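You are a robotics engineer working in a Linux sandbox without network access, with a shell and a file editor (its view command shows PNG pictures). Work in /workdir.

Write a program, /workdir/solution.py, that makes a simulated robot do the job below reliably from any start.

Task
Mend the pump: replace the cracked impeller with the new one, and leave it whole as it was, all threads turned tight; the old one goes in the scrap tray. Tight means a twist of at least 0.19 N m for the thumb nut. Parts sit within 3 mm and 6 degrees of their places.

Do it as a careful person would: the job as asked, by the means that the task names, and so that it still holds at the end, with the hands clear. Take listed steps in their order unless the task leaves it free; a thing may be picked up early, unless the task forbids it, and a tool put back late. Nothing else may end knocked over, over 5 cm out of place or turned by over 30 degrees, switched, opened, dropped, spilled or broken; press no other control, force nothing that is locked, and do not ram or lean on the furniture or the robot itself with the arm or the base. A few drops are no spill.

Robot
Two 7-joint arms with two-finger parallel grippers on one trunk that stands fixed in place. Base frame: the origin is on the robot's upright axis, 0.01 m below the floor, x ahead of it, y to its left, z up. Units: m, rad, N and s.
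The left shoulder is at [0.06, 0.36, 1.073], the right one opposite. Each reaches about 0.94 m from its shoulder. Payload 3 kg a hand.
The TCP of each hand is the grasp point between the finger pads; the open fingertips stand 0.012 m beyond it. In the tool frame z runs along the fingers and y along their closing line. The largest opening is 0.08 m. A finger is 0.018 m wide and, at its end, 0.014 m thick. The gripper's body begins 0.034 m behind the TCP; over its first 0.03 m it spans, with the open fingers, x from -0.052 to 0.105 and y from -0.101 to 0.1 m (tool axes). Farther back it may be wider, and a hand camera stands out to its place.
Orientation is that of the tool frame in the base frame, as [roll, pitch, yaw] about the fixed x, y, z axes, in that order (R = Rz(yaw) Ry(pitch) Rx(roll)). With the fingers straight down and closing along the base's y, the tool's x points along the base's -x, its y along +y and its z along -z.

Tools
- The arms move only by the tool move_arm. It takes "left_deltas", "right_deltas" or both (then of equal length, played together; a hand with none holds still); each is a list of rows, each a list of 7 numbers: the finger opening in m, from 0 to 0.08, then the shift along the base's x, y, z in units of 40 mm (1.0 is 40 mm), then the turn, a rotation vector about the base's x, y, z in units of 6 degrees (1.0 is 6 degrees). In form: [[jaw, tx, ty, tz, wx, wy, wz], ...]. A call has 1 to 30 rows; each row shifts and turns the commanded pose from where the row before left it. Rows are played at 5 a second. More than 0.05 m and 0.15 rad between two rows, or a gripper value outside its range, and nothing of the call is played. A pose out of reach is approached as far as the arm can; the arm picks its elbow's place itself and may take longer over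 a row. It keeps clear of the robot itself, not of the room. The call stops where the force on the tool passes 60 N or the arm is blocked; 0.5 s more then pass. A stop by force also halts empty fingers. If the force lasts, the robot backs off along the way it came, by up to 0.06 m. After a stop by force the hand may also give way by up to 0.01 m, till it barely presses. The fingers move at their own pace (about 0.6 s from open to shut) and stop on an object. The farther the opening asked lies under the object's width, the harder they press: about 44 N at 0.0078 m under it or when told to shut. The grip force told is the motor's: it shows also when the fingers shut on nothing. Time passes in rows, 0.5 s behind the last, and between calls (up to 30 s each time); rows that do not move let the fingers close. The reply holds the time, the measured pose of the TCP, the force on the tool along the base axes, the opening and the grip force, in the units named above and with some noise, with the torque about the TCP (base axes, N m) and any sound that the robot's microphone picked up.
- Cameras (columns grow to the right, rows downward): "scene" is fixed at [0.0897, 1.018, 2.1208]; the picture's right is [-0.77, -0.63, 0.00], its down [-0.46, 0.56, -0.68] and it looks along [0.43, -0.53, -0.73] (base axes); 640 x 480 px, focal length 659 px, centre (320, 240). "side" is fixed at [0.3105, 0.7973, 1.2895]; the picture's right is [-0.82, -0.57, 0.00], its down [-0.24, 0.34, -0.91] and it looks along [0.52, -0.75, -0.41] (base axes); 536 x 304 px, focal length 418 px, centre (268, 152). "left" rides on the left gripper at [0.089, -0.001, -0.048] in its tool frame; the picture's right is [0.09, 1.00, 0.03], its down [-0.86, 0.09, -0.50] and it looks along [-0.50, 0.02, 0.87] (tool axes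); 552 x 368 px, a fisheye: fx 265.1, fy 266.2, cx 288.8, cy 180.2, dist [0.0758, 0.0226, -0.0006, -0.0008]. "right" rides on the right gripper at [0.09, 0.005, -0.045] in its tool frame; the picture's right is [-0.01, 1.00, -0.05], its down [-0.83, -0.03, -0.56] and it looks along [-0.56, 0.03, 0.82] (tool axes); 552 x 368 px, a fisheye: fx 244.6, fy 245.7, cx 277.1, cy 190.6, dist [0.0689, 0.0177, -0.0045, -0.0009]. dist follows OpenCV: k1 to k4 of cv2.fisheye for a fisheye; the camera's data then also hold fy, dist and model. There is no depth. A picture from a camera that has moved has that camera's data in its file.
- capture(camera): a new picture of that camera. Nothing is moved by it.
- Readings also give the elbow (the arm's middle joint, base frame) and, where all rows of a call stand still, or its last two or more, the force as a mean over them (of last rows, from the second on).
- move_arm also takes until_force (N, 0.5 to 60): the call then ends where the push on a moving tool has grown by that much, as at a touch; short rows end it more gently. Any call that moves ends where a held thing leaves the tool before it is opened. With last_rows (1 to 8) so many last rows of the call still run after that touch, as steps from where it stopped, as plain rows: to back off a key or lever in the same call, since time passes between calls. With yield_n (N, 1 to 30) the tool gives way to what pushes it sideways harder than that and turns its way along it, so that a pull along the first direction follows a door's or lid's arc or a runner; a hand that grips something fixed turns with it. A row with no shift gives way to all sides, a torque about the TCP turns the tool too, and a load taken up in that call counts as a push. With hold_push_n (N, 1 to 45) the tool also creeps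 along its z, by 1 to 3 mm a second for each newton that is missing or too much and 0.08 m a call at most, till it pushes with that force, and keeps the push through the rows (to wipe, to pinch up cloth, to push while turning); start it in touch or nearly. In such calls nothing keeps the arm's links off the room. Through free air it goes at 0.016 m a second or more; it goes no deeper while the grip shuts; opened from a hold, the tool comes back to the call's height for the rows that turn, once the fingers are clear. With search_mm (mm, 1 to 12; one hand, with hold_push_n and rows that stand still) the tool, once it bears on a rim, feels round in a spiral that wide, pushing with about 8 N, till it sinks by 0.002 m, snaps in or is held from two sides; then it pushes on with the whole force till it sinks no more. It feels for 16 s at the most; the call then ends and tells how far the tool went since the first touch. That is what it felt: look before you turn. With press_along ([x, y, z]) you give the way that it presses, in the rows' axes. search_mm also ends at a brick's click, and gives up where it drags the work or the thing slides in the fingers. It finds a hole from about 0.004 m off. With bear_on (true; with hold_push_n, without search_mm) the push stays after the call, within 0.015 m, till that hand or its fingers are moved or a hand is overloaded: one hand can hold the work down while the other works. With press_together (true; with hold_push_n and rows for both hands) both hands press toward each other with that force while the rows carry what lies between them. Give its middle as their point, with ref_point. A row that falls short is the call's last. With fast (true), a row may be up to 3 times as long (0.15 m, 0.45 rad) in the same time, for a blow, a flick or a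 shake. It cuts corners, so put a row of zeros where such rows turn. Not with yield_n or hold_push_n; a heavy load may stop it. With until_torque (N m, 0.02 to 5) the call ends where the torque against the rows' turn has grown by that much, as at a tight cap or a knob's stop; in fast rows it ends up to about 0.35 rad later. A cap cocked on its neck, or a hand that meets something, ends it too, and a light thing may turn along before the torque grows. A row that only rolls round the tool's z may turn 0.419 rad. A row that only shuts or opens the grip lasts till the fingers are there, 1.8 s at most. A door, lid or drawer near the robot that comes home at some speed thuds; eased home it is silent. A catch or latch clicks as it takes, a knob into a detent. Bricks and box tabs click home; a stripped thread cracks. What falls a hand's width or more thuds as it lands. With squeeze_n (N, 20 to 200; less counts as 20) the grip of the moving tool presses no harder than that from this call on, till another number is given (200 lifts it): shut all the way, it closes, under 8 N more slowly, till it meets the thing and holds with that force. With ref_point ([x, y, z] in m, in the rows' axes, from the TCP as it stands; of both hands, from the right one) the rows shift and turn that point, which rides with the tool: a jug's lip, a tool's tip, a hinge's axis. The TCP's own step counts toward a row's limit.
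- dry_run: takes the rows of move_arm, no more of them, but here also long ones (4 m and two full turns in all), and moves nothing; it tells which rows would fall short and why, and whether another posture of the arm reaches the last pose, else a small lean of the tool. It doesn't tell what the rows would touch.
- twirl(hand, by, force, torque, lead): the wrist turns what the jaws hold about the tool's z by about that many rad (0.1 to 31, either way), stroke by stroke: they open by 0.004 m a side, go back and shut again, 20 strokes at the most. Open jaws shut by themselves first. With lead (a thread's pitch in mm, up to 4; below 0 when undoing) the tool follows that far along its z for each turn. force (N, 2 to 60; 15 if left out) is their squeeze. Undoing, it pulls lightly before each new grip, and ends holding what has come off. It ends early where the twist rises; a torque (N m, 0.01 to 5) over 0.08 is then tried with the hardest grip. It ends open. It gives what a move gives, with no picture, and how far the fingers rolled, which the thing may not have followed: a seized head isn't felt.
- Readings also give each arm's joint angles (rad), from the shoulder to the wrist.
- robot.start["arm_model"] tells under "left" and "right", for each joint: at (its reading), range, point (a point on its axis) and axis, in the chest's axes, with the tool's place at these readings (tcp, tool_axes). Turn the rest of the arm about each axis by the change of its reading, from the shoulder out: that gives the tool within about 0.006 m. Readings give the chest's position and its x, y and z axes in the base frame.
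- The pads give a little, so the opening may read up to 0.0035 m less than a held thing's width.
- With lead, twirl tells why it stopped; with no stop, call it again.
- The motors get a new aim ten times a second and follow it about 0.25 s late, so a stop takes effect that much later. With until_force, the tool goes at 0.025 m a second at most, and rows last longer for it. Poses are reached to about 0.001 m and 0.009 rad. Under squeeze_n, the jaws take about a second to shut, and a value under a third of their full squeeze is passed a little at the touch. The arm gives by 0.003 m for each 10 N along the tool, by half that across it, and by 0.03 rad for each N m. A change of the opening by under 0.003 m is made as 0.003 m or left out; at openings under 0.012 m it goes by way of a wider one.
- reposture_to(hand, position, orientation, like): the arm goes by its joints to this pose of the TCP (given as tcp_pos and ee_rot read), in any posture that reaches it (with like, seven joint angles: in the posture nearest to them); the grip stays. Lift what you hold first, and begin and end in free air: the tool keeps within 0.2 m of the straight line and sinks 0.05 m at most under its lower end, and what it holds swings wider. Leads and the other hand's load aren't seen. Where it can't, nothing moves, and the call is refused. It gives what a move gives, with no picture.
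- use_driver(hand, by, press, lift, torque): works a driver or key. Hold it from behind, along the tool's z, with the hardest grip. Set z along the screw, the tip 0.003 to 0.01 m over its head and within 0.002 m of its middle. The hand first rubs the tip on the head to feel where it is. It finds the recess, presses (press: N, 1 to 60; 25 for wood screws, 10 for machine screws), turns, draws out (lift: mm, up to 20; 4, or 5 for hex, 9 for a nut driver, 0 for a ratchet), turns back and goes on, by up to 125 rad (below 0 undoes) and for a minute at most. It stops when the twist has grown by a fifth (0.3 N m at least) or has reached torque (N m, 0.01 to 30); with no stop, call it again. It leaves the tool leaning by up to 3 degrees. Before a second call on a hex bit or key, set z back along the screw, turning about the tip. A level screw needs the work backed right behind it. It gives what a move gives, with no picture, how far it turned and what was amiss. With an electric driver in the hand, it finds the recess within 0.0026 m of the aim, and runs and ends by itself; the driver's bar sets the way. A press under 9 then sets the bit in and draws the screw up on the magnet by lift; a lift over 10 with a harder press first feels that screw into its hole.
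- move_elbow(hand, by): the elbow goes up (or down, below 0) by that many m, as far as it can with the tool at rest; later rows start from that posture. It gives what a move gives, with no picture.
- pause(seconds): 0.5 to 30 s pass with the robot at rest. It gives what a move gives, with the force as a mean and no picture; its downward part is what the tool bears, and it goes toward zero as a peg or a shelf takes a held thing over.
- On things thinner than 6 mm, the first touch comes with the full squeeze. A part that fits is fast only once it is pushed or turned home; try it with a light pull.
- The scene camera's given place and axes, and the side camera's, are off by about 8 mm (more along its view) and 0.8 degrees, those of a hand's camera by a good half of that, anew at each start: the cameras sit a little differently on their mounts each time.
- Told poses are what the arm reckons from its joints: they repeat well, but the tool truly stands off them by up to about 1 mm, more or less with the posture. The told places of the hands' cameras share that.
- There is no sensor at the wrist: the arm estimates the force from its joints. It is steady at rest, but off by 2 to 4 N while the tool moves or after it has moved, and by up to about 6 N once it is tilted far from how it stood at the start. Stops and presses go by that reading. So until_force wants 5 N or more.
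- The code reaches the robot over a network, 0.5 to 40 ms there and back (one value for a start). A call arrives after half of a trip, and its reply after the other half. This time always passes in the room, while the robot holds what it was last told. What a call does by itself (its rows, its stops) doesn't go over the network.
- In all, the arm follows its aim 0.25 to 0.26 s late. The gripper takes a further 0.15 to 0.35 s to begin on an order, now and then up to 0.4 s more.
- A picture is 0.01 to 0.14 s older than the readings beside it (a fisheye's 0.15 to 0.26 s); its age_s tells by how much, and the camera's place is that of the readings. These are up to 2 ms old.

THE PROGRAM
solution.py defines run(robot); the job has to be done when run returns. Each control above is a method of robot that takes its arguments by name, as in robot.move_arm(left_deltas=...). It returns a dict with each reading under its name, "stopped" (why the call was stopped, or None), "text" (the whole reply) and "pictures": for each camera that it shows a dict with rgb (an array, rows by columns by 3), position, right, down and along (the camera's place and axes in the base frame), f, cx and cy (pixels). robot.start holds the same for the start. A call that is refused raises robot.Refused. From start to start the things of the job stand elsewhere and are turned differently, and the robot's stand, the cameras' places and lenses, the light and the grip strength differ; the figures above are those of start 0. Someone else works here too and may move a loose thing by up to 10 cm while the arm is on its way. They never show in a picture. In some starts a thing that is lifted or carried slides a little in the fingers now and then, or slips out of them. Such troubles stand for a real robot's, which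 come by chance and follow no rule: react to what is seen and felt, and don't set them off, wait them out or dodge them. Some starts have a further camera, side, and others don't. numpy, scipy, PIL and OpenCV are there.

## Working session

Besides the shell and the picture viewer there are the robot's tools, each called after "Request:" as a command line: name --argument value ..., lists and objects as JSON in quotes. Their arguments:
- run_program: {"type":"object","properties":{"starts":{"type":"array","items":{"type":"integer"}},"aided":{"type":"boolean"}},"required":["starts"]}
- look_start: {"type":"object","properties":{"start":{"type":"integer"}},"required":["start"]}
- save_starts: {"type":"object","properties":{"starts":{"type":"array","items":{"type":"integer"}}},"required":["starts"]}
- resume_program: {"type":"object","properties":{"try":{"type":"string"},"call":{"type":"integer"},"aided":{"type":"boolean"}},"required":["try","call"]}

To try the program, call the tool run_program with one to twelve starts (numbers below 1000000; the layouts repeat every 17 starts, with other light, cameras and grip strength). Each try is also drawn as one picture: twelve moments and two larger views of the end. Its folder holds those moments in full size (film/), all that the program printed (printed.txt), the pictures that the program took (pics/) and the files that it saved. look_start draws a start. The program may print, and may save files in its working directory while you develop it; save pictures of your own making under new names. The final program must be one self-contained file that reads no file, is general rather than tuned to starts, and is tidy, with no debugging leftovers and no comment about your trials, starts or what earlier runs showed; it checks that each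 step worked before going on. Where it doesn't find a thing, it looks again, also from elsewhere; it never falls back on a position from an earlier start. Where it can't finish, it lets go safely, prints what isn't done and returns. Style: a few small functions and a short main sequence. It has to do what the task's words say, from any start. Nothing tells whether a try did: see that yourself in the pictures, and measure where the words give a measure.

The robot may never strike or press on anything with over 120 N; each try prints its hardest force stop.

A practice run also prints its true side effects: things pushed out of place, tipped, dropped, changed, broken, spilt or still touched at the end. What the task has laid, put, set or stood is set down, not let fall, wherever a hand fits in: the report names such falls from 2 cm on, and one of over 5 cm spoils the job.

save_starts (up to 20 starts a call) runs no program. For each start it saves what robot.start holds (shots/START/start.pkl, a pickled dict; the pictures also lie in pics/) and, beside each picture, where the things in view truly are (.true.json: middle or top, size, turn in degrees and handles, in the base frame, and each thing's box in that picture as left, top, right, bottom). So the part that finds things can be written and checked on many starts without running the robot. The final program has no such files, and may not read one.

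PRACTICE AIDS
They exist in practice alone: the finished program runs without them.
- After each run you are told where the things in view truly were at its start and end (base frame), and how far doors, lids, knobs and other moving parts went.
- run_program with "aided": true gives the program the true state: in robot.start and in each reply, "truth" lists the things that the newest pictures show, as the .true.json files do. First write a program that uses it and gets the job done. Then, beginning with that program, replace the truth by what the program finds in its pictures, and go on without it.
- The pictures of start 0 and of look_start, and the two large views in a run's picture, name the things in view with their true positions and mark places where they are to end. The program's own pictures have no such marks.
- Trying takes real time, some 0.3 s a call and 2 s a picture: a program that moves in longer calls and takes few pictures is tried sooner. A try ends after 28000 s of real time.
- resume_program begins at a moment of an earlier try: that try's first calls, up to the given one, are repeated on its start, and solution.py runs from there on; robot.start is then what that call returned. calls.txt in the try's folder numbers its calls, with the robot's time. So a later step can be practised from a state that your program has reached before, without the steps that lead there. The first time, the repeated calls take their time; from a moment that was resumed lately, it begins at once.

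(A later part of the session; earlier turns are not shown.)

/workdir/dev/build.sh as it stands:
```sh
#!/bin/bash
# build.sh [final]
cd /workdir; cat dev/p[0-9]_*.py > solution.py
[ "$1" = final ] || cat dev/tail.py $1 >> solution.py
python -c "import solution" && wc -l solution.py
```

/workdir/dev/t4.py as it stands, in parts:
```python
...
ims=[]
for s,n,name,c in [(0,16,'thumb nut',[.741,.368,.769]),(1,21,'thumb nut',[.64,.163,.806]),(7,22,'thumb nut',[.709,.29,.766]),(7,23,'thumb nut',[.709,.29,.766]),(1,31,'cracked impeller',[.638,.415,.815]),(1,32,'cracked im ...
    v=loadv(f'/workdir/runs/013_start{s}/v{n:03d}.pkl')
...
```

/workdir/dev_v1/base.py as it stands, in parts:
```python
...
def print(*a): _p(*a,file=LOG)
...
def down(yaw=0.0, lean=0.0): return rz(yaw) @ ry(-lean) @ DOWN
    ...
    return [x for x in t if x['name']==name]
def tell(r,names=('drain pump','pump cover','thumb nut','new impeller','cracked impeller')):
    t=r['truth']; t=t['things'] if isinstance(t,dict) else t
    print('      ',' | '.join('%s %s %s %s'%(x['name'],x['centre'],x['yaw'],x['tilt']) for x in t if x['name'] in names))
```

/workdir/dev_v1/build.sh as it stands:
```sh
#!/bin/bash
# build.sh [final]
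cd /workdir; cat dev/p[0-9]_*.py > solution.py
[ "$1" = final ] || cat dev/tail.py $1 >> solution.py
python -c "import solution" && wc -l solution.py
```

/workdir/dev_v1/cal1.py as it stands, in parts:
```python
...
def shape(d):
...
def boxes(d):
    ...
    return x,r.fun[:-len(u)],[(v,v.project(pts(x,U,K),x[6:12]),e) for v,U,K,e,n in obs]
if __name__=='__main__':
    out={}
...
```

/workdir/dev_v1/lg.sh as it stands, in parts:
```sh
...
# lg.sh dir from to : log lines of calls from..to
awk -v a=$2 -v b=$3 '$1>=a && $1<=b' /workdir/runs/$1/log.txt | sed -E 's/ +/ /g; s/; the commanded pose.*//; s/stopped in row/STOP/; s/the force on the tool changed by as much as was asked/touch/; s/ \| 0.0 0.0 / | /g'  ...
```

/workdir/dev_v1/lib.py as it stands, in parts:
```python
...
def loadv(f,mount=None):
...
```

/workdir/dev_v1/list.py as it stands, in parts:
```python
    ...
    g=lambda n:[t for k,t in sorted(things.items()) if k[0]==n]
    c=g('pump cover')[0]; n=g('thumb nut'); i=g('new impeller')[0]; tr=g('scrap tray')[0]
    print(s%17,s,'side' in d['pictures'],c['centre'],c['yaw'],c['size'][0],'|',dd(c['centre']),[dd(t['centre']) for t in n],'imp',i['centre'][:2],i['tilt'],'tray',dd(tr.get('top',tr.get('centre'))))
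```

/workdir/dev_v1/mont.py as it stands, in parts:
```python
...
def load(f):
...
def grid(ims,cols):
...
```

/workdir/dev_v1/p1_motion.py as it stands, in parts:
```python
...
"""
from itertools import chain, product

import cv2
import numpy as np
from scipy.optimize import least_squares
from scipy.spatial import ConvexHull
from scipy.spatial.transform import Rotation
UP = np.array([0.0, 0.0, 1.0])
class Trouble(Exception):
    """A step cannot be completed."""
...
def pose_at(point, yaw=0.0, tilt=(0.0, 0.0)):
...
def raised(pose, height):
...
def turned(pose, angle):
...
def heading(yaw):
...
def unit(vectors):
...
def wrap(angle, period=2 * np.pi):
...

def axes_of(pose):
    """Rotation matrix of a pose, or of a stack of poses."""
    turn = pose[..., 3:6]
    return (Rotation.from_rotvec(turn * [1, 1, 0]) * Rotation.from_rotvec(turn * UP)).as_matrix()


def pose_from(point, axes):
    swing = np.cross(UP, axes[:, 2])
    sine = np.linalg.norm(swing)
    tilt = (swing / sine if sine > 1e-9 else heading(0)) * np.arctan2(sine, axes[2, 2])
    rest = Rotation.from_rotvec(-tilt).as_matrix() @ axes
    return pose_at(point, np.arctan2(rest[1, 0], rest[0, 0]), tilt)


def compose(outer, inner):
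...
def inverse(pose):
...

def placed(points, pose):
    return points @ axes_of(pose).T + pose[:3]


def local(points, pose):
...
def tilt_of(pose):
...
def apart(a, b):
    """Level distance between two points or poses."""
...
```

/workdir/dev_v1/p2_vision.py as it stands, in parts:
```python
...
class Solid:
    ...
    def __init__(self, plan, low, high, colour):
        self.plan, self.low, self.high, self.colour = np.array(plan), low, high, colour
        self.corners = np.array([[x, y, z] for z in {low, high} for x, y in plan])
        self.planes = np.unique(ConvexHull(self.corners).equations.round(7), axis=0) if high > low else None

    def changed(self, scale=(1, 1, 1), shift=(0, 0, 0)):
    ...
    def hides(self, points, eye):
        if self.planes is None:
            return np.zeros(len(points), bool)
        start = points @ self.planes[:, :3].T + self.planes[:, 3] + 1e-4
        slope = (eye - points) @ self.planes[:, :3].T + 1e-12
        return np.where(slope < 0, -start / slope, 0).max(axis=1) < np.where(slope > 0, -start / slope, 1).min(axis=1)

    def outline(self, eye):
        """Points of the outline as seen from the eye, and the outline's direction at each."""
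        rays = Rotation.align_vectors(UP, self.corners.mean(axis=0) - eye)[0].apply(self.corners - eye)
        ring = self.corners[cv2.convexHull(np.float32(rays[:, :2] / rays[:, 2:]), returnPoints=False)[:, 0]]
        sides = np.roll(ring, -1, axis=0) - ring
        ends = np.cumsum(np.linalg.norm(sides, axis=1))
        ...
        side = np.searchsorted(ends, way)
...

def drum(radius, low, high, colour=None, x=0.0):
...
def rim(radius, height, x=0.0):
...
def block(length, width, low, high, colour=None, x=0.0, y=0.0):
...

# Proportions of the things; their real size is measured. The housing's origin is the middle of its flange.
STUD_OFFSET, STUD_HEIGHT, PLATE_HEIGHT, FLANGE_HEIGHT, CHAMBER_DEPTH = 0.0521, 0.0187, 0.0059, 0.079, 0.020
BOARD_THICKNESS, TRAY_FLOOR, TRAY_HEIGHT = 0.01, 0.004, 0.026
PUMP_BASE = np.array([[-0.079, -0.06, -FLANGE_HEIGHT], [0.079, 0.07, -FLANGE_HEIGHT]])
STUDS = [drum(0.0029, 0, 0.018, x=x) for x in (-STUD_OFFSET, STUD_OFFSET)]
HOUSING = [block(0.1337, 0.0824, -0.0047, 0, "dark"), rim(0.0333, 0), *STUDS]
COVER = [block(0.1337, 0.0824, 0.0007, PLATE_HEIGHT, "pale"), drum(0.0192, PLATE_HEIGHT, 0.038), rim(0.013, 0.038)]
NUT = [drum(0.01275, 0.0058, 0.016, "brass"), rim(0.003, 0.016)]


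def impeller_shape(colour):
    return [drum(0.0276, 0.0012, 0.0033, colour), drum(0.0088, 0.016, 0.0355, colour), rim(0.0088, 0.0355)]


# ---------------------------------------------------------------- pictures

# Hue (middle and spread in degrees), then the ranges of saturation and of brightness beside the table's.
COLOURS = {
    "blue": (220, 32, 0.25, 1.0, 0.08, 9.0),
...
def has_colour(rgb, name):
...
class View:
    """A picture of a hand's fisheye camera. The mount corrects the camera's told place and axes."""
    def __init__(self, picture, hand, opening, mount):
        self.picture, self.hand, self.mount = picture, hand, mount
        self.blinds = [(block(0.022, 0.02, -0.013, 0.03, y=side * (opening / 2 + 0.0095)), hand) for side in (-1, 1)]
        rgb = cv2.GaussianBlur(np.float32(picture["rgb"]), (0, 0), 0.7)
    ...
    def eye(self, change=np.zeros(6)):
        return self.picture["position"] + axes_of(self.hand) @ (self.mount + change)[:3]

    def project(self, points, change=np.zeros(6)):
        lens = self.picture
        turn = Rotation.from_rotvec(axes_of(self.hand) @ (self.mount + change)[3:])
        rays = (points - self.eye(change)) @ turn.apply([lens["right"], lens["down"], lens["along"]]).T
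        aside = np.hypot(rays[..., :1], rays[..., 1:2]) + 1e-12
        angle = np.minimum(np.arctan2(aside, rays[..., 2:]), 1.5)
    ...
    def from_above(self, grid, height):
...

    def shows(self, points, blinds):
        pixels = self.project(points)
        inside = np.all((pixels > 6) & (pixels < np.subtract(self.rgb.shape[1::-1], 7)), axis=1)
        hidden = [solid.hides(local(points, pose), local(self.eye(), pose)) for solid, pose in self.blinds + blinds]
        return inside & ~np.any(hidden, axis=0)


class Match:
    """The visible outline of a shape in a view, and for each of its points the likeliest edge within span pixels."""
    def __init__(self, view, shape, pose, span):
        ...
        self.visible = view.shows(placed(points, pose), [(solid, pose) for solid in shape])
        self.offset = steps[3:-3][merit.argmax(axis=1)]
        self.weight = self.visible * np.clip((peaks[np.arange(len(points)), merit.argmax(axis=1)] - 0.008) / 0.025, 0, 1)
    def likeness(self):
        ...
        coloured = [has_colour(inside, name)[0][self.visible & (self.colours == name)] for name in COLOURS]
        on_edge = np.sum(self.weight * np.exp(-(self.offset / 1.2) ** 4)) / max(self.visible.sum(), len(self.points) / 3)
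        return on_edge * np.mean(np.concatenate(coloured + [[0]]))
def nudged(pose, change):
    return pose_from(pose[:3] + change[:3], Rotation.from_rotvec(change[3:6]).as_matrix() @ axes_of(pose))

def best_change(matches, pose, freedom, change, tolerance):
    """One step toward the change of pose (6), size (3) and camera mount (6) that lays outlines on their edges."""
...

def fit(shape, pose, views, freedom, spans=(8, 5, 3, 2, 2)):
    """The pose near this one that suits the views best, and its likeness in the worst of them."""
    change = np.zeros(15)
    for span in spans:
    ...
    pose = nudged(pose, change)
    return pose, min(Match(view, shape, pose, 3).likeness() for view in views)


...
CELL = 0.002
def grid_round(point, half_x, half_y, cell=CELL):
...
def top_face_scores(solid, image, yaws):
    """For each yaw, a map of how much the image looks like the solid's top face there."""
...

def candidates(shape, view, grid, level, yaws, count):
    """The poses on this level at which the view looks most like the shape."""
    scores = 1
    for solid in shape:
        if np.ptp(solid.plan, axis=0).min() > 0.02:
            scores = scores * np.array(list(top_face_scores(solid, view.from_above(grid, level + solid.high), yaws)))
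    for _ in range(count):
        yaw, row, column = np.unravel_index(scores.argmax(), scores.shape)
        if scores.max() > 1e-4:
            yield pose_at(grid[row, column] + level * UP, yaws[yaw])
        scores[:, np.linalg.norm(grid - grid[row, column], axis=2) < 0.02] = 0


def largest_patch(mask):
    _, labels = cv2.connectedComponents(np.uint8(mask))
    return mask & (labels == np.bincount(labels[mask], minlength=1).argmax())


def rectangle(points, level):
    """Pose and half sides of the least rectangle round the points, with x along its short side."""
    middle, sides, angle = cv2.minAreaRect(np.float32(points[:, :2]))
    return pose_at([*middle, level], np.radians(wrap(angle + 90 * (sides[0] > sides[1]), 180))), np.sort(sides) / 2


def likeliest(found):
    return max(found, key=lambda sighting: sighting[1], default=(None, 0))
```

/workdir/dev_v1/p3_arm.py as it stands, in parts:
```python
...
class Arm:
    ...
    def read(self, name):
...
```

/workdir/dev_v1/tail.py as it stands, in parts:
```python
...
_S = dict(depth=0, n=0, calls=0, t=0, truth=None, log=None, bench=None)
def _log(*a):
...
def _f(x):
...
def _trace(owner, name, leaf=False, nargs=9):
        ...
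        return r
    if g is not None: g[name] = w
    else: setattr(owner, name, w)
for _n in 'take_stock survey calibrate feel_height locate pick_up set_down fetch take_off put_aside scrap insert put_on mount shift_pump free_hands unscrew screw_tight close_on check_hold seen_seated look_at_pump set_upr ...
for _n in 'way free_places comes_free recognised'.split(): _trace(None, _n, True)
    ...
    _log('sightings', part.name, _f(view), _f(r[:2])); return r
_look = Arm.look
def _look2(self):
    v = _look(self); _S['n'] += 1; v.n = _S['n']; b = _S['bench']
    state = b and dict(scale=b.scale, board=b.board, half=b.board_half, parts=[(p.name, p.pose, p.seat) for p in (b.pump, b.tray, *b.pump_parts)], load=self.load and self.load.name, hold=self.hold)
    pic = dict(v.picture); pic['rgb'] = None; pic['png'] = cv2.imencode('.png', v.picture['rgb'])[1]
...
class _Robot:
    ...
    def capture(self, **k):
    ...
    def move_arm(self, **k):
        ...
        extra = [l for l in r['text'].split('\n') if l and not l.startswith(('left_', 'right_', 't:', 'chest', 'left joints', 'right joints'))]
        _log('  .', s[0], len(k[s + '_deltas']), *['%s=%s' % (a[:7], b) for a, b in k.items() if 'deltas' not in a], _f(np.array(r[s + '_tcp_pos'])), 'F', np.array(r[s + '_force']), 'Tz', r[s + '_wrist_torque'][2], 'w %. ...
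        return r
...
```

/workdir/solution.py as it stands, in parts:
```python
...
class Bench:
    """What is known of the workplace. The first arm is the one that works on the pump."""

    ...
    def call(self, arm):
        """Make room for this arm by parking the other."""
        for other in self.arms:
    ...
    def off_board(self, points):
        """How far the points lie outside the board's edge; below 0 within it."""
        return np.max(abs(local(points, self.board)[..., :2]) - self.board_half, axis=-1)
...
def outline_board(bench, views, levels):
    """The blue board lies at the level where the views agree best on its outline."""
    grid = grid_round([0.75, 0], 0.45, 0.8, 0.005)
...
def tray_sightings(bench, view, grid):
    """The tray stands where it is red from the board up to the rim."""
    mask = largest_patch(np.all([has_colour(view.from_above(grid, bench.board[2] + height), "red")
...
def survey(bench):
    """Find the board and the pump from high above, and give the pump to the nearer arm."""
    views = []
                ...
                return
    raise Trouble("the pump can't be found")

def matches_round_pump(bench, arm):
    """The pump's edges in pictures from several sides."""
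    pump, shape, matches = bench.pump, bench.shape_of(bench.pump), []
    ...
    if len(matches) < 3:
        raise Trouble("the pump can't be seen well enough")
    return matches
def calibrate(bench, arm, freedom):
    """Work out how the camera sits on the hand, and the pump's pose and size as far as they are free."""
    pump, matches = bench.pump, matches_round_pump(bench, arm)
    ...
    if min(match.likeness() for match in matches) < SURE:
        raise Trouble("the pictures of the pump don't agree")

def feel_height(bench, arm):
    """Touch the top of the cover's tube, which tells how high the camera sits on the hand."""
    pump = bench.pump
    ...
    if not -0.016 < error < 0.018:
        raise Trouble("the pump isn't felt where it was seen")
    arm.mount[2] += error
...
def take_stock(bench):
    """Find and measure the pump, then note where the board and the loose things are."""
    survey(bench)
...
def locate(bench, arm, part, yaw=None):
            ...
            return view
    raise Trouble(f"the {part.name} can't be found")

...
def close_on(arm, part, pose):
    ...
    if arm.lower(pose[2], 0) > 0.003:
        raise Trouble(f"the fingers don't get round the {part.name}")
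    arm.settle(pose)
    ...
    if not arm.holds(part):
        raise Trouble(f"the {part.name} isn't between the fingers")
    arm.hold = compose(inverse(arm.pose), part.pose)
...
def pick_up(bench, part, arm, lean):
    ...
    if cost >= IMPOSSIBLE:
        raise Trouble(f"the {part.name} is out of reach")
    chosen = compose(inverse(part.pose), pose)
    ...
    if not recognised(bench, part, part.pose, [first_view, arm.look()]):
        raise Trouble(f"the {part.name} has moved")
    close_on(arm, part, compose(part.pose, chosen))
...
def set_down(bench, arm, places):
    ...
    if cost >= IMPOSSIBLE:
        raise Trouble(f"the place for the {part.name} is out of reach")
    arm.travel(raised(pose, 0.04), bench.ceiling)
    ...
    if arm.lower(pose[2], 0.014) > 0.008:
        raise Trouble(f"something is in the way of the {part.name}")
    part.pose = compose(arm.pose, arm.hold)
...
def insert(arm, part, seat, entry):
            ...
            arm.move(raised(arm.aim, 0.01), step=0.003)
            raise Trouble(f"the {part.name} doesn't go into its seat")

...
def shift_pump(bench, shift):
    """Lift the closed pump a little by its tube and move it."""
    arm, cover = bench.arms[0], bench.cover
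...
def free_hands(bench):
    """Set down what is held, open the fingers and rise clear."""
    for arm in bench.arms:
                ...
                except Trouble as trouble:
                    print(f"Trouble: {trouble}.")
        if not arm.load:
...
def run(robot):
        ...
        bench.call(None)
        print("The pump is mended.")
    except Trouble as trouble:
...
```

View /workdir/v/a.png

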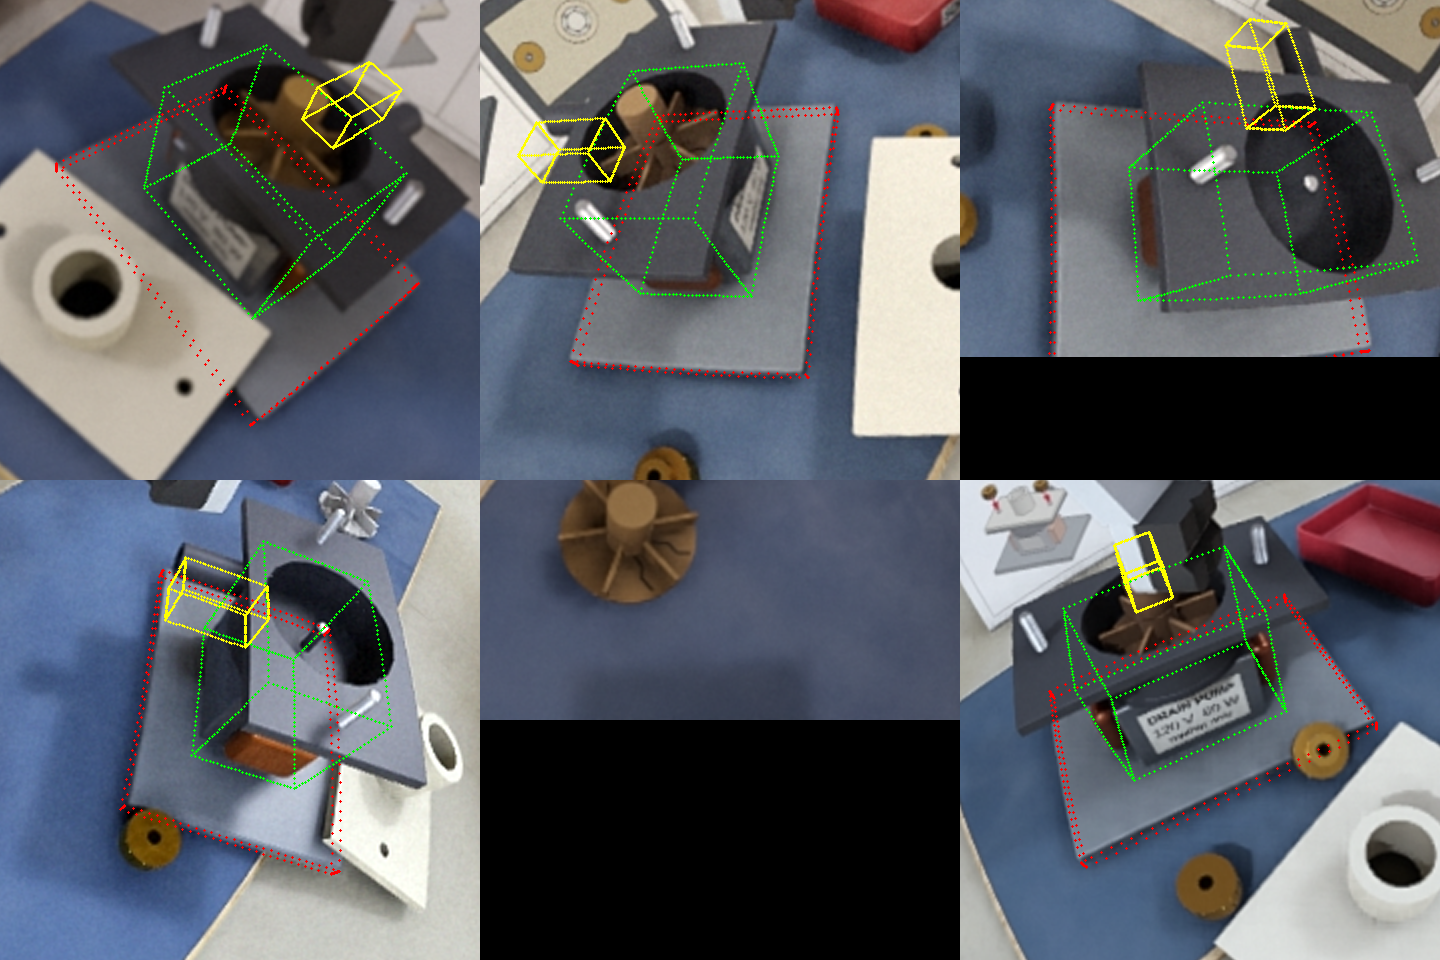

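```bash
cd /workdir && python - <<'EOF'
import re
p='dev/p1_motion.py'; s=open(p).read()
s=s.replace('''from itertools import chain, product
''','''from collections import namedtuple
from itertools import product
''').replace('from scipy.optimize import least_squares\n','')
s=s.replace('''def axes_of(pose):
    """Rotation matrix of a pose, or of a stack of poses."""
    turn = pose[..., 3:6]
    return (Rotation.from_rotvec(turn * [1, 1, 0]) * Rotation.from_rotvec(turn * UP)).as_matrix()
''','''def rotation(vector):
    return cv2.Rodrigues(np.float64(vector))[0]


def axes_of(pose):
    return rotation([pose[3], pose[4], 0]) @ rotation([0, 0, pose[5]])
''')
s=s.replace('''    swing = np.cross(UP, axes[:, 2])
''','''    swing = np.array([-axes[1, 2], axes[0, 2], 0])
''').replace("Rotation.from_rotvec(-tilt).as_matrix() @ axes","rotation(-tilt) @ axes")
s=s.replace('''def placed(points, pose):''','''def leaned(pose, angle):
    """Turned about its own y axis: for a hand that is the closing line, and the camera comes on top."""
    return compose(pose, pose_at(0 * UP, 0, [0, angle]))


def placed(points, pose):''')
open(p,'w').write(s)

p='dev/p2_vision.py'; s=open(p).read()
s=s.replace('''        rays = Rotation.align_vectors(UP, self.corners.mean(axis=0) - eye)[0].apply(self.corners - eye)
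''','''        sight = unit(self.middle - eye)
        rays = (self.corners - eye) @ rotation(np.pi * unit(sight + UP + [1e-6, 0, 0]))
''')
s=s.replace('''        self.planes = np.unique''','''        self.middle = self.corners.mean(axis=0)
        self.planes = np.unique''')
a=s.index('PUMP_BASE ='); b=s.index('# ---------------------------------------------------------------- pictures')
s=s[:a]+'''STUDS = [drum(0.0029, 0, 0.018, x=x) for x in (-STUD_OFFSET, STUD_OFFSET)]
HOUSING = [block(0.1337, 0.0824, -0.0047, 0, "dark"), rim(0.0333, 0), *STUDS]
UNDER_FLANGE = [block(0.158, 0.12, -FLANGE_HEIGHT, -0.073), block(0.096, 0.064, -0.073, -0.005),
                block(0.05, 0.04, -0.026, -0.005, y=0.052)]
COVER = [block(0.1337, 0.0824, 0.0007, PLATE_HEIGHT, "pale"), drum(0.0192, PLATE_HEIGHT, 0.038), rim(0.013, 0.038),
         rim(0.013, 0.0007)]
NUT = [drum(0.01275, 0.0058, 0.016, "brass"), drum(0.0068, 0, 0.0058, "brass"), rim(0.003, 0.016), rim(0.003, 0)]


def impeller_shape(colour):
    return [drum(0.0276, 0.0012, 0.0033, colour), drum(0.0088, 0.016, 0.0355, colour), rim(0.0088, 0.0355), rim(0.003, 0)]


'''+s[b:]
s=s.replace('''        self.picture, self.hand, self.mount = picture, hand, mount
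''','''        self.picture, self.hand, self.mount = picture, axes_of(hand), mount
''')
s=s.replace('axes_of(self.hand) @ (self.mount + change)[:3]','self.hand @ (self.mount + change)[:3]')
s=s.replace('''        turn = Rotation.from_rotvec(axes_of(self.hand) @ (self.mount + change)[3:])
        rays = (points - self.eye(change)) @ turn.apply([lens["right"], lens["down"], lens["along"]]).T
''','''        turn = rotation(self.hand @ (self.mount + change)[3:])
        rays = (points - self.eye(change)) @ (turn @ np.transpose([lens["right"], lens["down"], lens["along"]]))
''')
s=s.replace('''    def shows(self, points, blinds):
        pixels = self.project(points)
        inside = np.all((pixels > 6) & (pixels < np.subtract(self.rgb.shape[1::-1], 7)), axis=1)
        hidden = [solid.hides(local(points, pose), local(self.eye(), pose)) for solid, pose in self.blinds + blinds]
''','''    def shows(self, points, blinds):
        pixels = self.project(points)
        inside = np.all((pixels > 6) & (pixels < np.subtract(self.rgb.shape[1::-1], 7)), axis=1)
        hidden = [solid.hides(local(points, pose), local(self.eye(), pose))
                  for solid, pose in self.blinds + blinds if solid.planes is not None]
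''')
s=s.replace('''        if self.planes is None:
            return np.zeros(len(points), bool)
''','')
s=s.replace('''        self.offset = steps[3:-3]''','''        self.count = max(self.visible.sum(), len(points) / 4)
        self.offset = steps[3:-3]''')
s=s.replace('/ max(self.visible.sum(), len(self.points) / 3)','/ self.count')
s=s.replace("Rotation.from_rotvec(change[3:6]).as_matrix() @ axes_of(pose)","rotation(change[3:6]) @ axes_of(pose)")
s=s.replace('''def fit(shape, pose, views, freedom, spans=(8, 5, 3, 2, 2)):
    """The pose near this one that suits the views best, and its likeness in the worst of them."""
''','''Sighting = namedtuple("Sighting", "pose likeness evidence")
CERTAIN, SURE, MAYBE = 0.68, 0.5, 0.3


def fit(shape, pose, views, freedom, spans=(8, 5, 3, 2, 2)):
    """The pose near this one that suits the views best. Freedom tells how far each of its numbers may be off."""
''')
s=s.replace('''    return pose, min(Match(view, shape, pose, 3).likeness() for view in views)
''','''    matches = [Match(view, shape, pose, 3) for view in views]
    likeness, count = np.average([m.likeness() for m in matches], weights=[m.count for m in matches], returned=True)
    return Sighting(pose, likeness, (likeness - MAYBE) * count)


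def likeliest(sightings):
    return max(sightings, key=lambda seen: seen.evidence, default=Sighting(None, 0, -np.inf))
''')
s=s[:s.index('\n\ndef likeliest(found):')]
a=s.index('def candidates('); b=s.index('def largest_patch')
s=s[:a]+'''def candidates(shape, view, grid, level, yaws, count):
    """(score, pose) of the places on this level where the view looks most like the upright shape."""
    scores = 1
    for solid in shape:
        if np.ptp(solid.plan, axis=0).min() > 0.02 and solid.high >= shape[0].high:
            scores = scores * np.array(list(top_face_scores(solid, view.from_above(grid, level + solid.high), yaws)))
    for _ in range(count):
        yaw, row, column = np.unravel_index(scores.argmax(), scores.shape)
        if scores.max() > 1e-4:
            yield scores.max(), pose_at(grid[row, column] + level * UP, yaws[yaw])
        scores[:, np.linalg.norm(grid - grid[row, column], axis=2) < 0.02] = 0


def postures(shape, upright, eye):
    """Ways in which the shape may lie tumbled and yet show where the upright one does."""
    sight = placed(shape[0].middle, upright) - eye
    for tilt, way in [(0, 0), (180, 0), *product((25, 55, 90, 125, 150), range(0, 360, 45))]:
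        pose = pose_at(0 * UP, upright[5], np.radians(tilt) * heading(upright[5] + np.radians(way)))
        middle = placed(shape[0].middle, pose)
        height = upright[2] + middle[2] - placed(corners_of(shape), pose)[:, 2].min()
        yield pose + pose_at(eye + sight * (height - eye[2]) / sight[2] - middle)


'''+s[b:]
s=s.replace('''# Proportions of the things''','''def corners_of(shape):
    return np.vstack([solid.corners for solid in shape])


# Proportions of the things''')
open(p,'w').write(s)
EOF
cat > dev/t6.py <<'EOF'
from lib import *
import re,time
def part_for(name,scale):
    sh={'nut':NUT,'cover':COVER,'cracked':impeller_shape('brown'),'new':impeller_shape('pale')}[name]
    return [s.changed(scale) for s in sh]
cases=[]
for d in sorted(glob.glob('/workdir/runs/013_start*')):
    for l in open(d+'/log.txt'):
        m=re.search(r'DROP (\w+).* v(\d+) landed.*foot (\S+) .*tilt (\d+) \[(.*)\]',l)
        if m and int(m[3])>-100: cases.append((d,m[1],int(m[2]),int(m[4]),np.array(m[5].split(),float)))
def work(case):
    d,name,n,tilt,c=case
    views=[loadv(f'{d}/v{k:03d}.pkl') for k in (n+1,n+2)]; st=views[0].d['state']; shape=part_for(name,st['scale'])
    t=time.process_time(); yaws=[0] if name!='cover' else np.radians(np.arange(-180,0,7.5))
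    cs=sorted([x for level in (st['board'][2]-.003,st['parts'][0][1][2]) for x in candidates(shape,views[0],grid_round(c+[.02,.03,0],.12,.12),level,yaws,4)],key=lambda x:-x[0])
    pump=st['parts'][0][1]
    cs=[x for x in cs if x[1][2]<pump[2]-.01 or apart(x[1],pump)<.09]
    best=likeliest([]); allf=[]
    for k,(sc,p) in enumerate(cs[:5]):
        f=[fit(shape,q,views,[.01,.01,.012,.25,.25,.25],(10,6,4)) for q in postures(shape,p,views[0].eye())]
        f=[fit(shape,q.pose,views,[.01,.01,.012,.25,.25,.25],(4,3,2,2)) for q in sorted(f,key=lambda q:-q.evidence)[:5]]
        allf+=f; best=likeliest([best]+f)
        if best.likeness>CERTAIN: break
    h=corners_of(shape)[:,2].max()/2
    err=(placed(h*UP,best.pose)-c)*1e3
    other=likeliest([q for q in allf if abs(tilt_of(q.pose)-tilt_of(best.pose))>.4])
    return '%s %-7s v%d true %3d got %3.0f err %s L %.2f E %.0f k %d | other L %.2f E %.0f | %.0fs'%(d[-7:],name,n,tilt,np.degrees(tilt_of(best.pose)),err.round(0),best.likeness,best.evidence,k,other.likeness,other.evidence,time.process_time()-t)
if __name__=='__main__':
    from multiprocessing import Pool
    for r in Pool(2).imap(work,[c for c in cases if len(sys.argv)<2 or c[1] in sys.argv[1:]]): print(r,flush=True)
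EOF
OMP_NUM_THREADS=1 python dev/t6.py
```

```text
multiprocessing.pool.RemoteTraceback: 
"""
Traceback (most recent call last):
  File "/workdir/dev/t6.py", line 20, in work
    f=[fit(shape,q,views,[.01,.01,.012,.25,.25,.25],(10,6,4)) for q in postures(shape,p,views[0].eye())]
                                                                       ~~~~~~~~^^^^^^^^^^^^^^^^^^^^^^^^
TypeError: postures() missing 1 required positional argument: 'view'
"""

The above exception was the direct cause of the following exception:

Traceback (most recent call last):
  File "/workdir/dev/t6.py", line 30, in <module>
    for r in Pool(2).imap(work,[c for c in cases if len(sys.argv)<2 or c[1] in sys.argv[1:]]): print(r,flush=True)
             ~~~~~~~~~~~~^^^^^^^^^^^^^^^^^^^^^^^^^^^^^^^^^^^^^^^^^^^^^^^^^^^^^^^^^^^^^^^^^^^^
TypeError: postures() missing 1 required positional argument: 'view'
```

```bash
cd /workdir && cat > dev/p3_arm.py <<'EOF'


# ---------------------------------------------------------------- one arm

FINGERS_DOWN = np.diag([-1.0, 1.0, -1.0])
FINGERTIP, WIDE_OPEN, HARDEST, TOUCH = 0.012, 0.08, 200, 6
WRIST_BACK, WRIST_ASIDE, ARM_LENGTH = 0.207, 0.088, 0.719


class Arm:
    """The aim is the pose last commanded; the hold is the pose of the load relative to the hand."""

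    def __init__(self, robot, side):
        self.robot, self.side, self.reply = robot, side, robot.start
        model = robot.start["arm_model"][side]
        self.shoulder = np.add(robot.start["chest position"], model["point"][0])
        self.mid_roll = np.mean(model["range"][6]) * np.sign(model["axis"][6][2])
        self.aim, self.jaw, self.mount = self.pose, WIDE_OPEN, np.zeros(6)
        self.load, self.hold = None, None

    def read(self, name):
        return np.array(self.reply[f"{self.side}_{name}"])

    @property
    def pose(self):
        axes = Rotation.from_euler("xyz", self.read("ee_rot")).as_matrix() @ FINGERS_DOWN
        return self.unwound(pose_from(self.read("tcp_pos"), axes))

    def station(self, ahead, inward, yaw=0.0):
        """A pose high above the table, told from the shoulder."""
        side = -np.sign(self.shoulder[1])
        return pose_at(self.shoulder + [ahead, inward * side, 0.09], yaw * side)

    def bearing(self, point):
        return np.arctan2(point[1] - self.shoulder[1], point[0] - self.shoulder[0])

    def roll(self, pose):
        """How far the last joint is from the middle of its range."""
        return wrap(pose[5] - self.bearing(pose) - self.mid_roll)

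    def unwound(self, pose):
        return pose_at(pose, self.bearing(pose) + self.mid_roll + self.roll(pose), pose[3:5])

    def slack(self, pose):
        """Reach that is left at this pose."""
        back = axes_of(pose)[:, 2]
        wrist = pose[:3] + WRIST_BACK * back - self.shoulder
        return ARM_LENGTH - np.hypot(np.linalg.norm(wrist - back * (wrist @ back)) - WRIST_ASIDE, wrist @ back)

    def reaches(self, pose):
        outward = -axes_of(pose)[:, 2] @ heading(self.bearing(pose))
        return (self.slack(pose) > 0.006 and abs(self.roll(pose)) < 2.6
                and outward < min(1.4 * apart(pose, self.shoulder), 0.77))

    def within_reach(self, pose):
        for _ in range(3):
            pose = pose + pose_at(heading(self.bearing(pose)) * min(self.slack(pose) - 0.005, 0))
        return pose

    def row_to(self, jaw, pose):
        shift = np.round(pose[:3], 4) - np.round(self.aim[:3], 4)
        turn = Rotation.from_matrix(axes_of(pose) @ axes_of(self.aim).T).as_rotvec()
        self.jaw, self.aim = jaw, pose
        return [float(number) for number in (jaw, *shift / 0.04, *turn / np.radians(6))]

    def play(self, stops, **options):
        """Run through (jaw, pose) stops, a row each. Tells whether it ended short of the last."""
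        for first in range(0, len(stops), 30):
            rows = [self.row_to(*stop) for stop in stops[first:first + 30]]
            try:
                self.reply = self.robot.move_arm(**{f"{self.side}_deltas": rows}, **options)
            except self.robot.Refused as refusal:
                self.aim = self.pose
                raise Trouble(f"a move was refused ({refusal})") from refusal
            short = self.reply["stopped"] or "out of reach" in self.reply["text"] or "search_mm" in options
            if short:
                self.aim = self.pose
            if self.load and not self.holds(self.load):
                part, self.load = self.load, None
                part.pose = compose(self.pose, self.hold)
                raise Trouble(f"the {part.name} slipped out of the fingers")
            if short:
                return True
        return False

    def move(self, *goals, step=0.035, **options):
        poses = [self.aim]
        for goal in map(self.unwound, (*goals, goals[-1])):
            way = goal - poses[-1]
            rows = max(np.linalg.norm(way[:3]) / step, np.linalg.norm(way[3:]) / 0.13, 1)
            poses.extend(np.linspace(poses[-1], goal, int(np.ceil(rows)) + 1)[1:])
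        return self.play([(self.jaw, pose) for pose in poses[1:]], **options)

    def follow(self, path):
        if self.move(*map(self.within_reach, path)) and self.reply["stopped"]:
            raise Trouble(f"the {self.side} arm was stopped on its way")

    def travel(self, goal, ceiling):
        """Up to the ceiling, across, and down to the goal, with a short halt in each corner."""
        up, across = (raised(pose, max(ceiling - pose[2], 0)) for pose in (self.aim, goal))
        self.follow([up, up, across, across, goal])

    def settle(self, goal, tolerance):
        """Move to the goal and take out what the joints fall short by."""
        self.move(goal, step=0.01)
        for _ in range(4):
            miss = self.unwound(goal) - self.pose
            if np.linalg.norm(miss * [1, 1, 0.3, 0.02, 0.02, 0.02]) < tolerance:
                break
            if np.linalg.norm(miss * [1, 1, 1, 0.1, 0.1, 0.1]) > 0.008:
                raise Trouble(f"the {self.side} arm doesn't reach its goal")
            self.move(self.aim + 0.7 * miss)

    def lower(self, goal, beyond=0.0, back=UP):
        """Go down to a touch and tell how far short of the goal it came. An early touch is tried twice."""
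        for _ in range(2):
            way = back * ((self.aim - goal)[:3] @ back + beyond)
            self.move(self.aim - pose_at(way), step=0.002, until_force=TOUCH)
            short = (self.pose - goal)[:3] @ back
            if short < 0.002:
                break
        return short

    def grip(self, jaw):
        self.play([(min(jaw, WIDE_OPEN), self.aim)], squeeze_n=HARDEST)

    def holds(self, part):
        return abs(self.read("width") - part.grip_width + 0.001) < 0.004 and self.read("grip_force") > 5

    def look(self):
        picture = self.robot.capture(camera=self.side)["pictures"][self.side]
        return View(picture, self.pose, float(self.read("width")), self.mount)
EOF
cat > dev/p4_bench.py <<'EOF'


# ---------------------------------------------------------------- the workplace

class Part:
    """A thing on the bench. Its seat is its place on the housing; its views are those that last showed it."""

    def __init__(self, name, shape, grip_width=0.0, grip_height=0.0, seat=0 * UP, mounted=False):
        self.name, self.shape, self.grip_width, self.grip_height = name, shape, grip_width, grip_height
        self.seat, self.mounted, self.tight = np.array(seat), mounted, False
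        self.pose, self.views = None, []
        self.round = len(shape[0].plan) > 4

    def resize(self, scale):
        self.shape, self.seat = [solid.changed(scale) for solid in self.shape], self.seat * scale
        self.grip_width, self.grip_height = self.grip_width * scale[0], self.grip_height * scale[2]

    @property
    def radius(self):
        return np.linalg.norm(self.shape[0].plan[0])

    def foot(self, pose):
        """The height of its lowest point at this pose."""
        return placed(corners_of(self.shape), pose)[:, 2].min()


class Bench:
    """What is known of the workplace. The first arm is the one that works on the pump."""

    def __init__(self, robot):
        self.arms = [Arm(robot, "left"), Arm(robot, "right")]
        self.board, self.board_half, self.pump_home, self.scale = None, None, None, np.ones(3)
        self.pump, self.tray = Part("pump", HOUSING), Part("scrap tray", [block(0.1, 0.1, 0, TRAY_HEIGHT)])
        self.cover = Part("cover", COVER, 0.0384, 0.026, mounted=True)
        self.nuts = [Part(name, NUT, 0.0255, 0.013, [x, 0, PLATE_HEIGHT], mounted=True)
                     for name, x in (("left nut", -STUD_OFFSET), ("right nut", STUD_OFFSET))]
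        self.old = Part("cracked impeller", impeller_shape("brown"), 0.0176, 0.0335, -CHAMBER_DEPTH * UP, mounted=True)
        self.new = Part("new impeller", impeller_shape("pale"), 0.0176, 0.0335, -CHAMBER_DEPTH * UP)
        self.pump_parts = [self.cover, *self.nuts, self.old, self.new]

    @property
    def ceiling(self):
        """The height at which a hand passes over everything on the board."""
        return self.arms[0].station(0, 0)[2] if self.board is None else self.board[2] + 0.15 * self.scale[2]

    def resize(self, scale):
        self.scale = self.scale * scale
        for part in (self.pump, *self.pump_parts):
            part.resize(scale)

    def call(self, arm):
        """Make room for this arm by parking the other."""
        for other in self.arms:
            if other is not arm and apart(other.aim, other.station(0.36, -0.12)) > 0.02:
                other.travel(other.station(0.36, -0.12), self.ceiling)
        return arm

    def seat_of(self, part):
        return compose(self.pump.pose, pose_at(part.seat))

    def shape_of(self, part):
        """What shows of a thing from above."""
        if part is not self.pump or not self.cover.mounted:
            return part.shape
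        return self.cover.shape + [solid.changed(shift=nut.seat) for nut in self.nuts if nut.mounted for solid in nut.shape[::2]]

    def loose(self, but):
        return [part for part in (*self.pump_parts, self.tray) if not part.mounted and part.pose is not None and part is not but]

    def off_board(self, points):
        """How far the points lie outside the board's edge; below 0 within it."""
        return np.max(abs(local(points, self.board)[..., :2]) - self.board_half, axis=-1)

    def floor(self, points):
        return self.board[2] - BOARD_THICKNESS * (self.off_board(points) > 0)


# ---------------------------------------------------------------- finding things

LOOKOUTS = [(0.54, 0.12, 0.0), (0.5, 0.42, 0.2), (0.68, 0.1, 0.9), (0.4, 0.2, 0.0), (0.55, 0.42, -0.9)]
HALF_TURN = np.radians(np.arange(-180, 0, 7.5))
ANYHOW = [0.01, 0.01, 0.012, 0.25, 0.25, 0.25]
NEARLY = [0.005, 0.005, 0.003, 0.06, 0.06, 0.1]
LEVEL = [0.005, 0.005, 0, 0, 0, 0.05]


def overviews(bench, arms):
    for lookout, arm in product(LOOKOUTS, arms):
        bench.call(arm).travel(arm.station(*lookout), bench.ceiling)
        yield arm.look()


def hover(bench, arm, point, yaw):
    """Look down at a point; from higher up where it lies beyond the arm's reach."""
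    pose = arm.within_reach(pose_at([*point[:2], bench.ceiling + 0.01], yaw))
    arm.jaw = WIDE_OPEN
    bench.call(arm).travel(raised(pose, min(1.5 * apart(pose, point), 0.2)), bench.ceiling)
    return arm.look()


def outline_board(bench, views, levels):
    """The blue board lies at the level where the views agree best on its outline."""
    grid = grid_round([0.75, 0], 0.45, 0.8, 0.005)

    def patches(level):
        images = [view.from_above(grid, level) for view in views]
        masks = [largest_patch(has_colour(image, "blue")) for image in images]
        either = np.any(masks, axis=0)
        return np.all(masks, axis=0).sum() / (np.sum(either & (np.min(images, axis=(0, 3)) > 0.03)) + 100), level, either

    agreement, level, mask = max(map(patches, levels), key=lambda result: result[0])
    if agreement > 0.25:
        bench.board, bench.board_half = rectangle(grid[mask], level)


def sight_tray(bench, view, grid):
    """The tray stands where it is red from the board up to the rim."""
    reds = [has_colour(view.from_above(grid, bench.board[2] + height), "red") for height in (TRAY_FLOOR, TRAY_HEIGHT)]
    points = grid[largest_patch(np.all(reds, axis=0) & (bench.off_board(grid) < 0.16))]
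    if len(points) * CELL ** 2 < 0.004:
        return likeliest([])
    pose, half = rectangle(points, bench.floor(points.mean(axis=0)))
    bench.tray.shape = [block(*2 * half, 0, TRAY_HEIGHT - TRAY_FLOOR)]
    return Sighting(pose, (ConvexHull(points[:, :2]).volume / np.prod(2 * half)) ** 4, len(points))


def sight_pump(bench, views, grid, levels, yaws=HALF_TURN):
    shape = bench.shape_of(bench.pump)
    poses = [pose for view, level in product(views, levels) for _, pose in candidates(shape, view, grid, level, yaws, 2)]
    return likeliest(fit(shape, pose, views, [0.01, 0.01, 0.012 * (len(levels) > 1), 0, 0, 0.1], (5, 3, 2))
                     for pose in poses if bench.off_board(pose[:3]) < 0.03)


def sight_part(bench, part, views, grid):
    """Search the table and the top of the pump for a part, however it lies."""
    layers = [(grid, bench.board[2] - BOARD_THICKNESS / 3), (grid_round(bench.pump.pose, 0.08, 0.08), bench.pump.pose[2])]
    yaws, count = ([0], 6) if part.round else (HALF_TURN, 2)
    twins = [bench.seat_of(nut) if nut.mounted else nut.pose for nut in bench.nuts if nut is not part and part in bench.nuts]

    def plausible(pose):
        return (local(pose[:3], bench.board)[0] < bench.board_half[0] + 0.03
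                and all(np.linalg.norm((pose - twin)[:3]) > 0.018 for twin in twins))

    places = [place for view, layer in product(views, layers) for place in candidates(part.shape, view, *layer, yaws, count)]
    found = []
    for _, upright in sorted((place for place in places if plausible(place[1])), key=lambda place: -place[0])[:6]:
        rough = [fit(part.shape, pose, views, ANYHOW, (10, 6, 4)) for pose in postures(part.shape, upright, views[0].eye())]
        rough.sort(key=lambda seen: -seen.evidence)
        found += [fit(part.shape, seen.pose, views, ANYHOW, (4, 3, 2, 2)) for seen in rough[:5] if plausible(seen.pose)]
        if likeliest(found).likeness > CERTAIN:
            break
    return likeliest(found)


def sight(bench, part, views, grid):
    if part is bench.tray:
        return sight_tray(bench, views[0], grid)
    if part is bench.pump:
        return sight_pump(bench, views, grid, [part.pose[2]])
    return sight_part(bench, part, views, grid)


def guesses(bench, arm, part):
    """Where the thing may be: where it last was, then wherever something like it shows from high above."""
    if part.pose is not None:
        yield part.pose
    for view in overviews(bench, [arm]):
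        seen = sight(bench, part, [view], grid_round(bench.board[:3] - [0.1, 0, 0], *(bench.board_half + [0.18, 0.2])))
        if seen.likeness > MAYBE:
            yield seen.pose


def look_over(bench, arm, part, guess):
    """Look for a thing near a guess, facing the pump if that is close by. If it has stirred, look from two sides."""
    yaw, to_pump = arm.bearing(guess), bench.pump.pose - guess
    if 0.05 < apart(guess, bench.pump.pose) < 0.12:
        yaw += np.clip(wrap(np.arctan2(to_pump[1], to_pump[0]) - yaw), -1, 1)
    part.views = [hover(bench, arm, guess, yaw)]
    found = []
    if part in bench.pump_parts:
        found.append(fit(part.shape, guess, part.views, NEARLY))
        if guess is part.pose and found[0].likeness > CERTAIN and np.linalg.norm((found[0].pose - guess)[:3]) < 0.003:
            return found[0]
        part.views.append(hover(bench, arm, guess, yaw + np.sign(arm.mid_roll)))
        found = [fit(part.shape, guess, part.views, NEARLY)]
    return likeliest(found + [sight(bench, part, part.views, grid_round(guess, 0.14, 0.14))])


def locate(bench, arm, part):
    for guess in guesses(bench, arm, part):
        for _ in range(2):
            seen = look_over(bench, arm, part, guess)
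            if seen.likeness < MAYBE:
                break
            if seen.likeness > SURE and apart(seen.pose, guess) < 0.03:
                part.pose = seen.pose
                return
            guess = seen.pose
    raise Trouble(f"the {part.name} can't be found")


def confirm_pump(bench, view):
    """Note exactly where the pump stands."""
    pump = bench.pump
    seen = fit(bench.shape_of(pump), pump.pose, [view], LEVEL)
    if seen.likeness < SURE:
        pump.views = []
        raise Trouble("the pump isn't where it was")
    pump.pose = seen.pose


def working_yaw(bench, part):
    """The hand's yaw at the pump: for a nut the fingers close across the line of the studs, else along it."""
    if part not in bench.nuts:
        return bench.pump.pose[5] + np.pi / 2
    return min((turned(bench.pump.pose, half) for half in (0, np.pi)), key=lambda pose: abs(bench.arms[0].roll(pose)))[5]


def inspect(bench, part):
    """Look where a part is now, and whether that is its seat."""
    arm = bench.arms[0]
    if not bench.pump.views:
        locate(bench, arm, bench.pump)
    if part.mounted:
        view = hover(bench, arm, bench.seat_of(part), working_yaw(bench, part))
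        confirm_pump(bench, view)
        part.pose, likeness, _ = fit(part.shape, bench.seat_of(part), [view], [0.001, 0.001, 0.0003], (4, 3, 2))
        if likeness > SURE and apart(part.pose, bench.seat_of(part)) < 0.002:
            return
    locate(bench, arm, part)
    off = local(part.pose[:3], bench.seat_of(part))
    part.mounted = np.hypot(*off[:2]) < 0.003 and abs(off[2]) < 0.009 and tilt_of(part.pose) < 0.1
    part.tight = part.tight and part.mounted and off[2] < 0.003


# ---------------------------------------------------------------- measuring the pump

def survey(bench):
    """Find the board and the pump from high above, and give the pump to the nearer arm."""
    views = []
    for view in overviews(bench, bench.arms[::-1]):
        views = [*views[-1:], view]
        if len(views) == 2:
            outline_board(bench, views, np.arange(0.55, 0.95, 0.005))
        if bench.board is not None:
            levels = bench.board[2] + FLANGE_HEIGHT + np.array([-0.025, 0, 0.025])
            grid = grid_round(bench.board, *(bench.board_half + 0.05))
            seen = likeliest(sight_pump(bench, [each], grid, levels) for each in views)
            if seen.likeness > SURE:
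                bench.pump.pose, bench.pump.views = pose_at([*seen.pose[:2], levels[1]], seen.pose[5]), views
                bench.arms.sort(key=lambda arm: apart(arm.shoulder, seen.pose))
                return
    raise Trouble("the pump can't be found")


def matches_round_pump(bench, arm):
    """The pump's edges in pictures from several sides."""
    pump, matches = bench.pump, []
    swing = np.sign(arm.mid_roll) * (1.0 if arm is bench.arms[0] else 0.4)
    for turn, aside, height in ((0.2, 0, 0.16), (-0.8, 0.03, 0.1), (0.3, -0.04, 0.1), (1.3, 0, 0.09), (2.1, 0, 0.14)):
        yaw = arm.bearing(pump.pose) + turn * swing
        goal = pose_at(pump.pose[:3] + aside * heading(yaw + np.pi / 2) + height * UP, yaw)
        bench.call(arm).travel(goal, bench.ceiling)
        view = arm.look()
        seen = sight_pump(bench, [view], grid_round(pump.pose, 0.12, 0.12), pump.pose[2] + np.linspace(-0.04, 0.04, 9),
                          pump.pose[5] + np.array([-0.06, 0, 0.06]))
        if seen.likeness > SURE:
            matches.append(Match(view, bench.shape_of(pump), seen.pose, 3))
    if len(matches) < 3:
        raise Trouble("the pump can't be seen well enough")
    return matches


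def calibrate(bench, arm, freedom):
    """Work out how the camera sits on the hand, and the pump's pose and size as far as they are free."""
    pump, matches = bench.pump, matches_round_pump(bench, arm)
    for tolerances in ((30, 15, 8, 4, 2, 1), (1, 0.5), (0.5, 0.5)):
        change = np.zeros(15)
        for tolerance in tolerances:
            change = best_change(matches, pump.pose, [*freedom, *[0.005] * 3, *[0.008] * 3], change, tolerance)
        pump.pose = nudged(pump.pose, change)
        bench.resize(1 + np.array([change[6:8].mean(), change[6:8].mean(), change[8]]))
        arm.mount += change[9:]
        matches = [Match(match.view, bench.shape_of(pump), pump.pose, 2.5) for match in matches]
    if min(match.likeness() for match in matches) < SURE:
        arm.mount[:] = 0
        raise Trouble("the pictures of the pump don't agree")


def feel_height(bench, arm):
    """Touch the top of the cover's tube, which tells how high the camera sits on the hand."""
    pump = bench.pump
    top = pose_at(pump.pose[:3] + (bench.cover.shape[1].high + FINGERTIP) * UP, arm.bearing(pump.pose))
    arm.jaw = 0.02
    arm.travel(raised(top, 0.025), bench.ceiling)
    error = arm.lower(top, 0.018)
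    if not -0.016 < error < 0.018:
        raise Trouble("the pump isn't felt where it was seen")
    arm.mount[2] += error
    pump.pose = raised(pump.pose, error)
    arm.move(raised(top, 0.025))


def take_stock(bench, pump):
    """Find and measure the pump, then note where the board and the loose things are."""
    bench.resize(1 / bench.scale)
    survey(bench)
    arm = bench.arms[0]
    calibrate(bench, arm, [0.05, 0.05, 0.05, 0, 0, 0.3, 0.1, 0.1, 0.1])
    feel_height(bench, arm)
    bench.board[2] = pump.pose[2] - FLANGE_HEIGHT * bench.scale[2]
    arm.jaw = WIDE_OPEN
    arm.travel(pose_at(bench.board[:3] + [-0.06, 0, 0.3]), bench.ceiling)
    view = arm.look()
    outline_board(bench, [view], [bench.board[2]])
    for part in (bench.new, bench.tray):
        part.pose = sight(bench, part, [view], grid_round(bench.board, *(bench.board_half + 0.1))).pose
        locate(bench, arm, part)
    return True
EOF
cat > dev/p5_handling.py <<'EOF'


# ---------------------------------------------------------------- choosing hand poses

YAWS, LEANS = np.radians(np.arange(-180, 180, 15)), np.radians(np.arange(-180, 180, 4))
STEEPEST, IMPOSSIBLE = 1.0, 100
ACROSS = np.linspace(-0.101, 0.101, 13)
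HAND = np.array([*product(np.linspace(-0.052, 0.052, 7), ACROSS, [0.045]), *product([0], ACROSS, [0.036]),
                 *product([-0.052, 0.052], ACROSS, [0.07, 0.1]), *product([-0.055, 0.055], ACROSS[3:10], [0.14, 0.18, 0.22]),
                 *[(x, y, z) for x, z in ((-0.075, 0.045), (-0.101, 0.053), (-0.112, 0.075)) for y in (-0.02, 0, 0.02)]])


def hand_points(part):
    """Points of the gripper's body, the wrist, the camera, and the fingers opened round a part."""
    finger = [(x, part.grip_width / 2 + y, z) for x in (-0.009, 0.009)
              for y, z in ((0.002, -FINGERTIP), (0.012, -FINGERTIP), (0.022, -FINGERTIP), (0.01, 0.015), (0.032, 0.015))]
    return np.vstack([HAND, finger, np.multiply(finger, [1, -1, 1])])


class Obstacles:
    """Upright boxes round all that stands on the table, but for one part."""

    def __init__(self, bench, but):
        pump = bench.pump.shape + bench.shape_of(bench.pump) + [solid.changed(bench.scale) for solid in UNDER_FLANGE]
        things = [([block(*2 * bench.board_half, -BOARD_THICKNESS, 0)], bench.board), (pump, bench.pump.pose),
                  *[(part.shape, part.pose) for part in bench.loose(but)]]
        pieces = [placed(solid.corners, pose) for shape, pose in things for solid in shape if solid.planes is not None]
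        poses, self.halves = map(np.array, zip(*(rectangle(corners, 0) for corners in pieces)))
        self.middles, self.turns = poses[:, :2] @ [1, 1j], np.exp(-1j * poses[:, 5])
        self.lows, self.highs = np.transpose([(corners[:, 2].min() - 0.015, corners[:, 2].max()) for corners in pieces])

    def gaps(self, points):
        """The level distance of each point from each box."""
        inner = ((points[:, :2] @ [1, 1j])[:, None] - self.middles) * self.turns
        return np.linalg.norm(np.maximum(abs(np.dstack([inner.real, inner.imag])) - self.halves, 0), axis=2)

    def room(self, points):
        """The level distance of each point from the nearest box at its height."""
        return np.where((points[:, 2:] > self.lows) & (points[:, 2:] < self.highs), self.gaps(points), 1).min(axis=1)

    def rise(self, points, margin):
        """How far the points have to go up to pass over the boxes."""
        return (self.highs + margin - points[:, 2:])[self.gaps(points) < margin].max(initial=-1)


def backed_off(pose, distance):
    return compose(pose, pose_at(distance * UP))


def easiest(bench, arm, part, choices):
    """The cheapest of these (cost, hand pose), with costs added for reach, wrist range and room for the hand."""
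    obstacles, hand, best = Obstacles(bench, part), hand_points(part), (IMPOSSIBLE, None)
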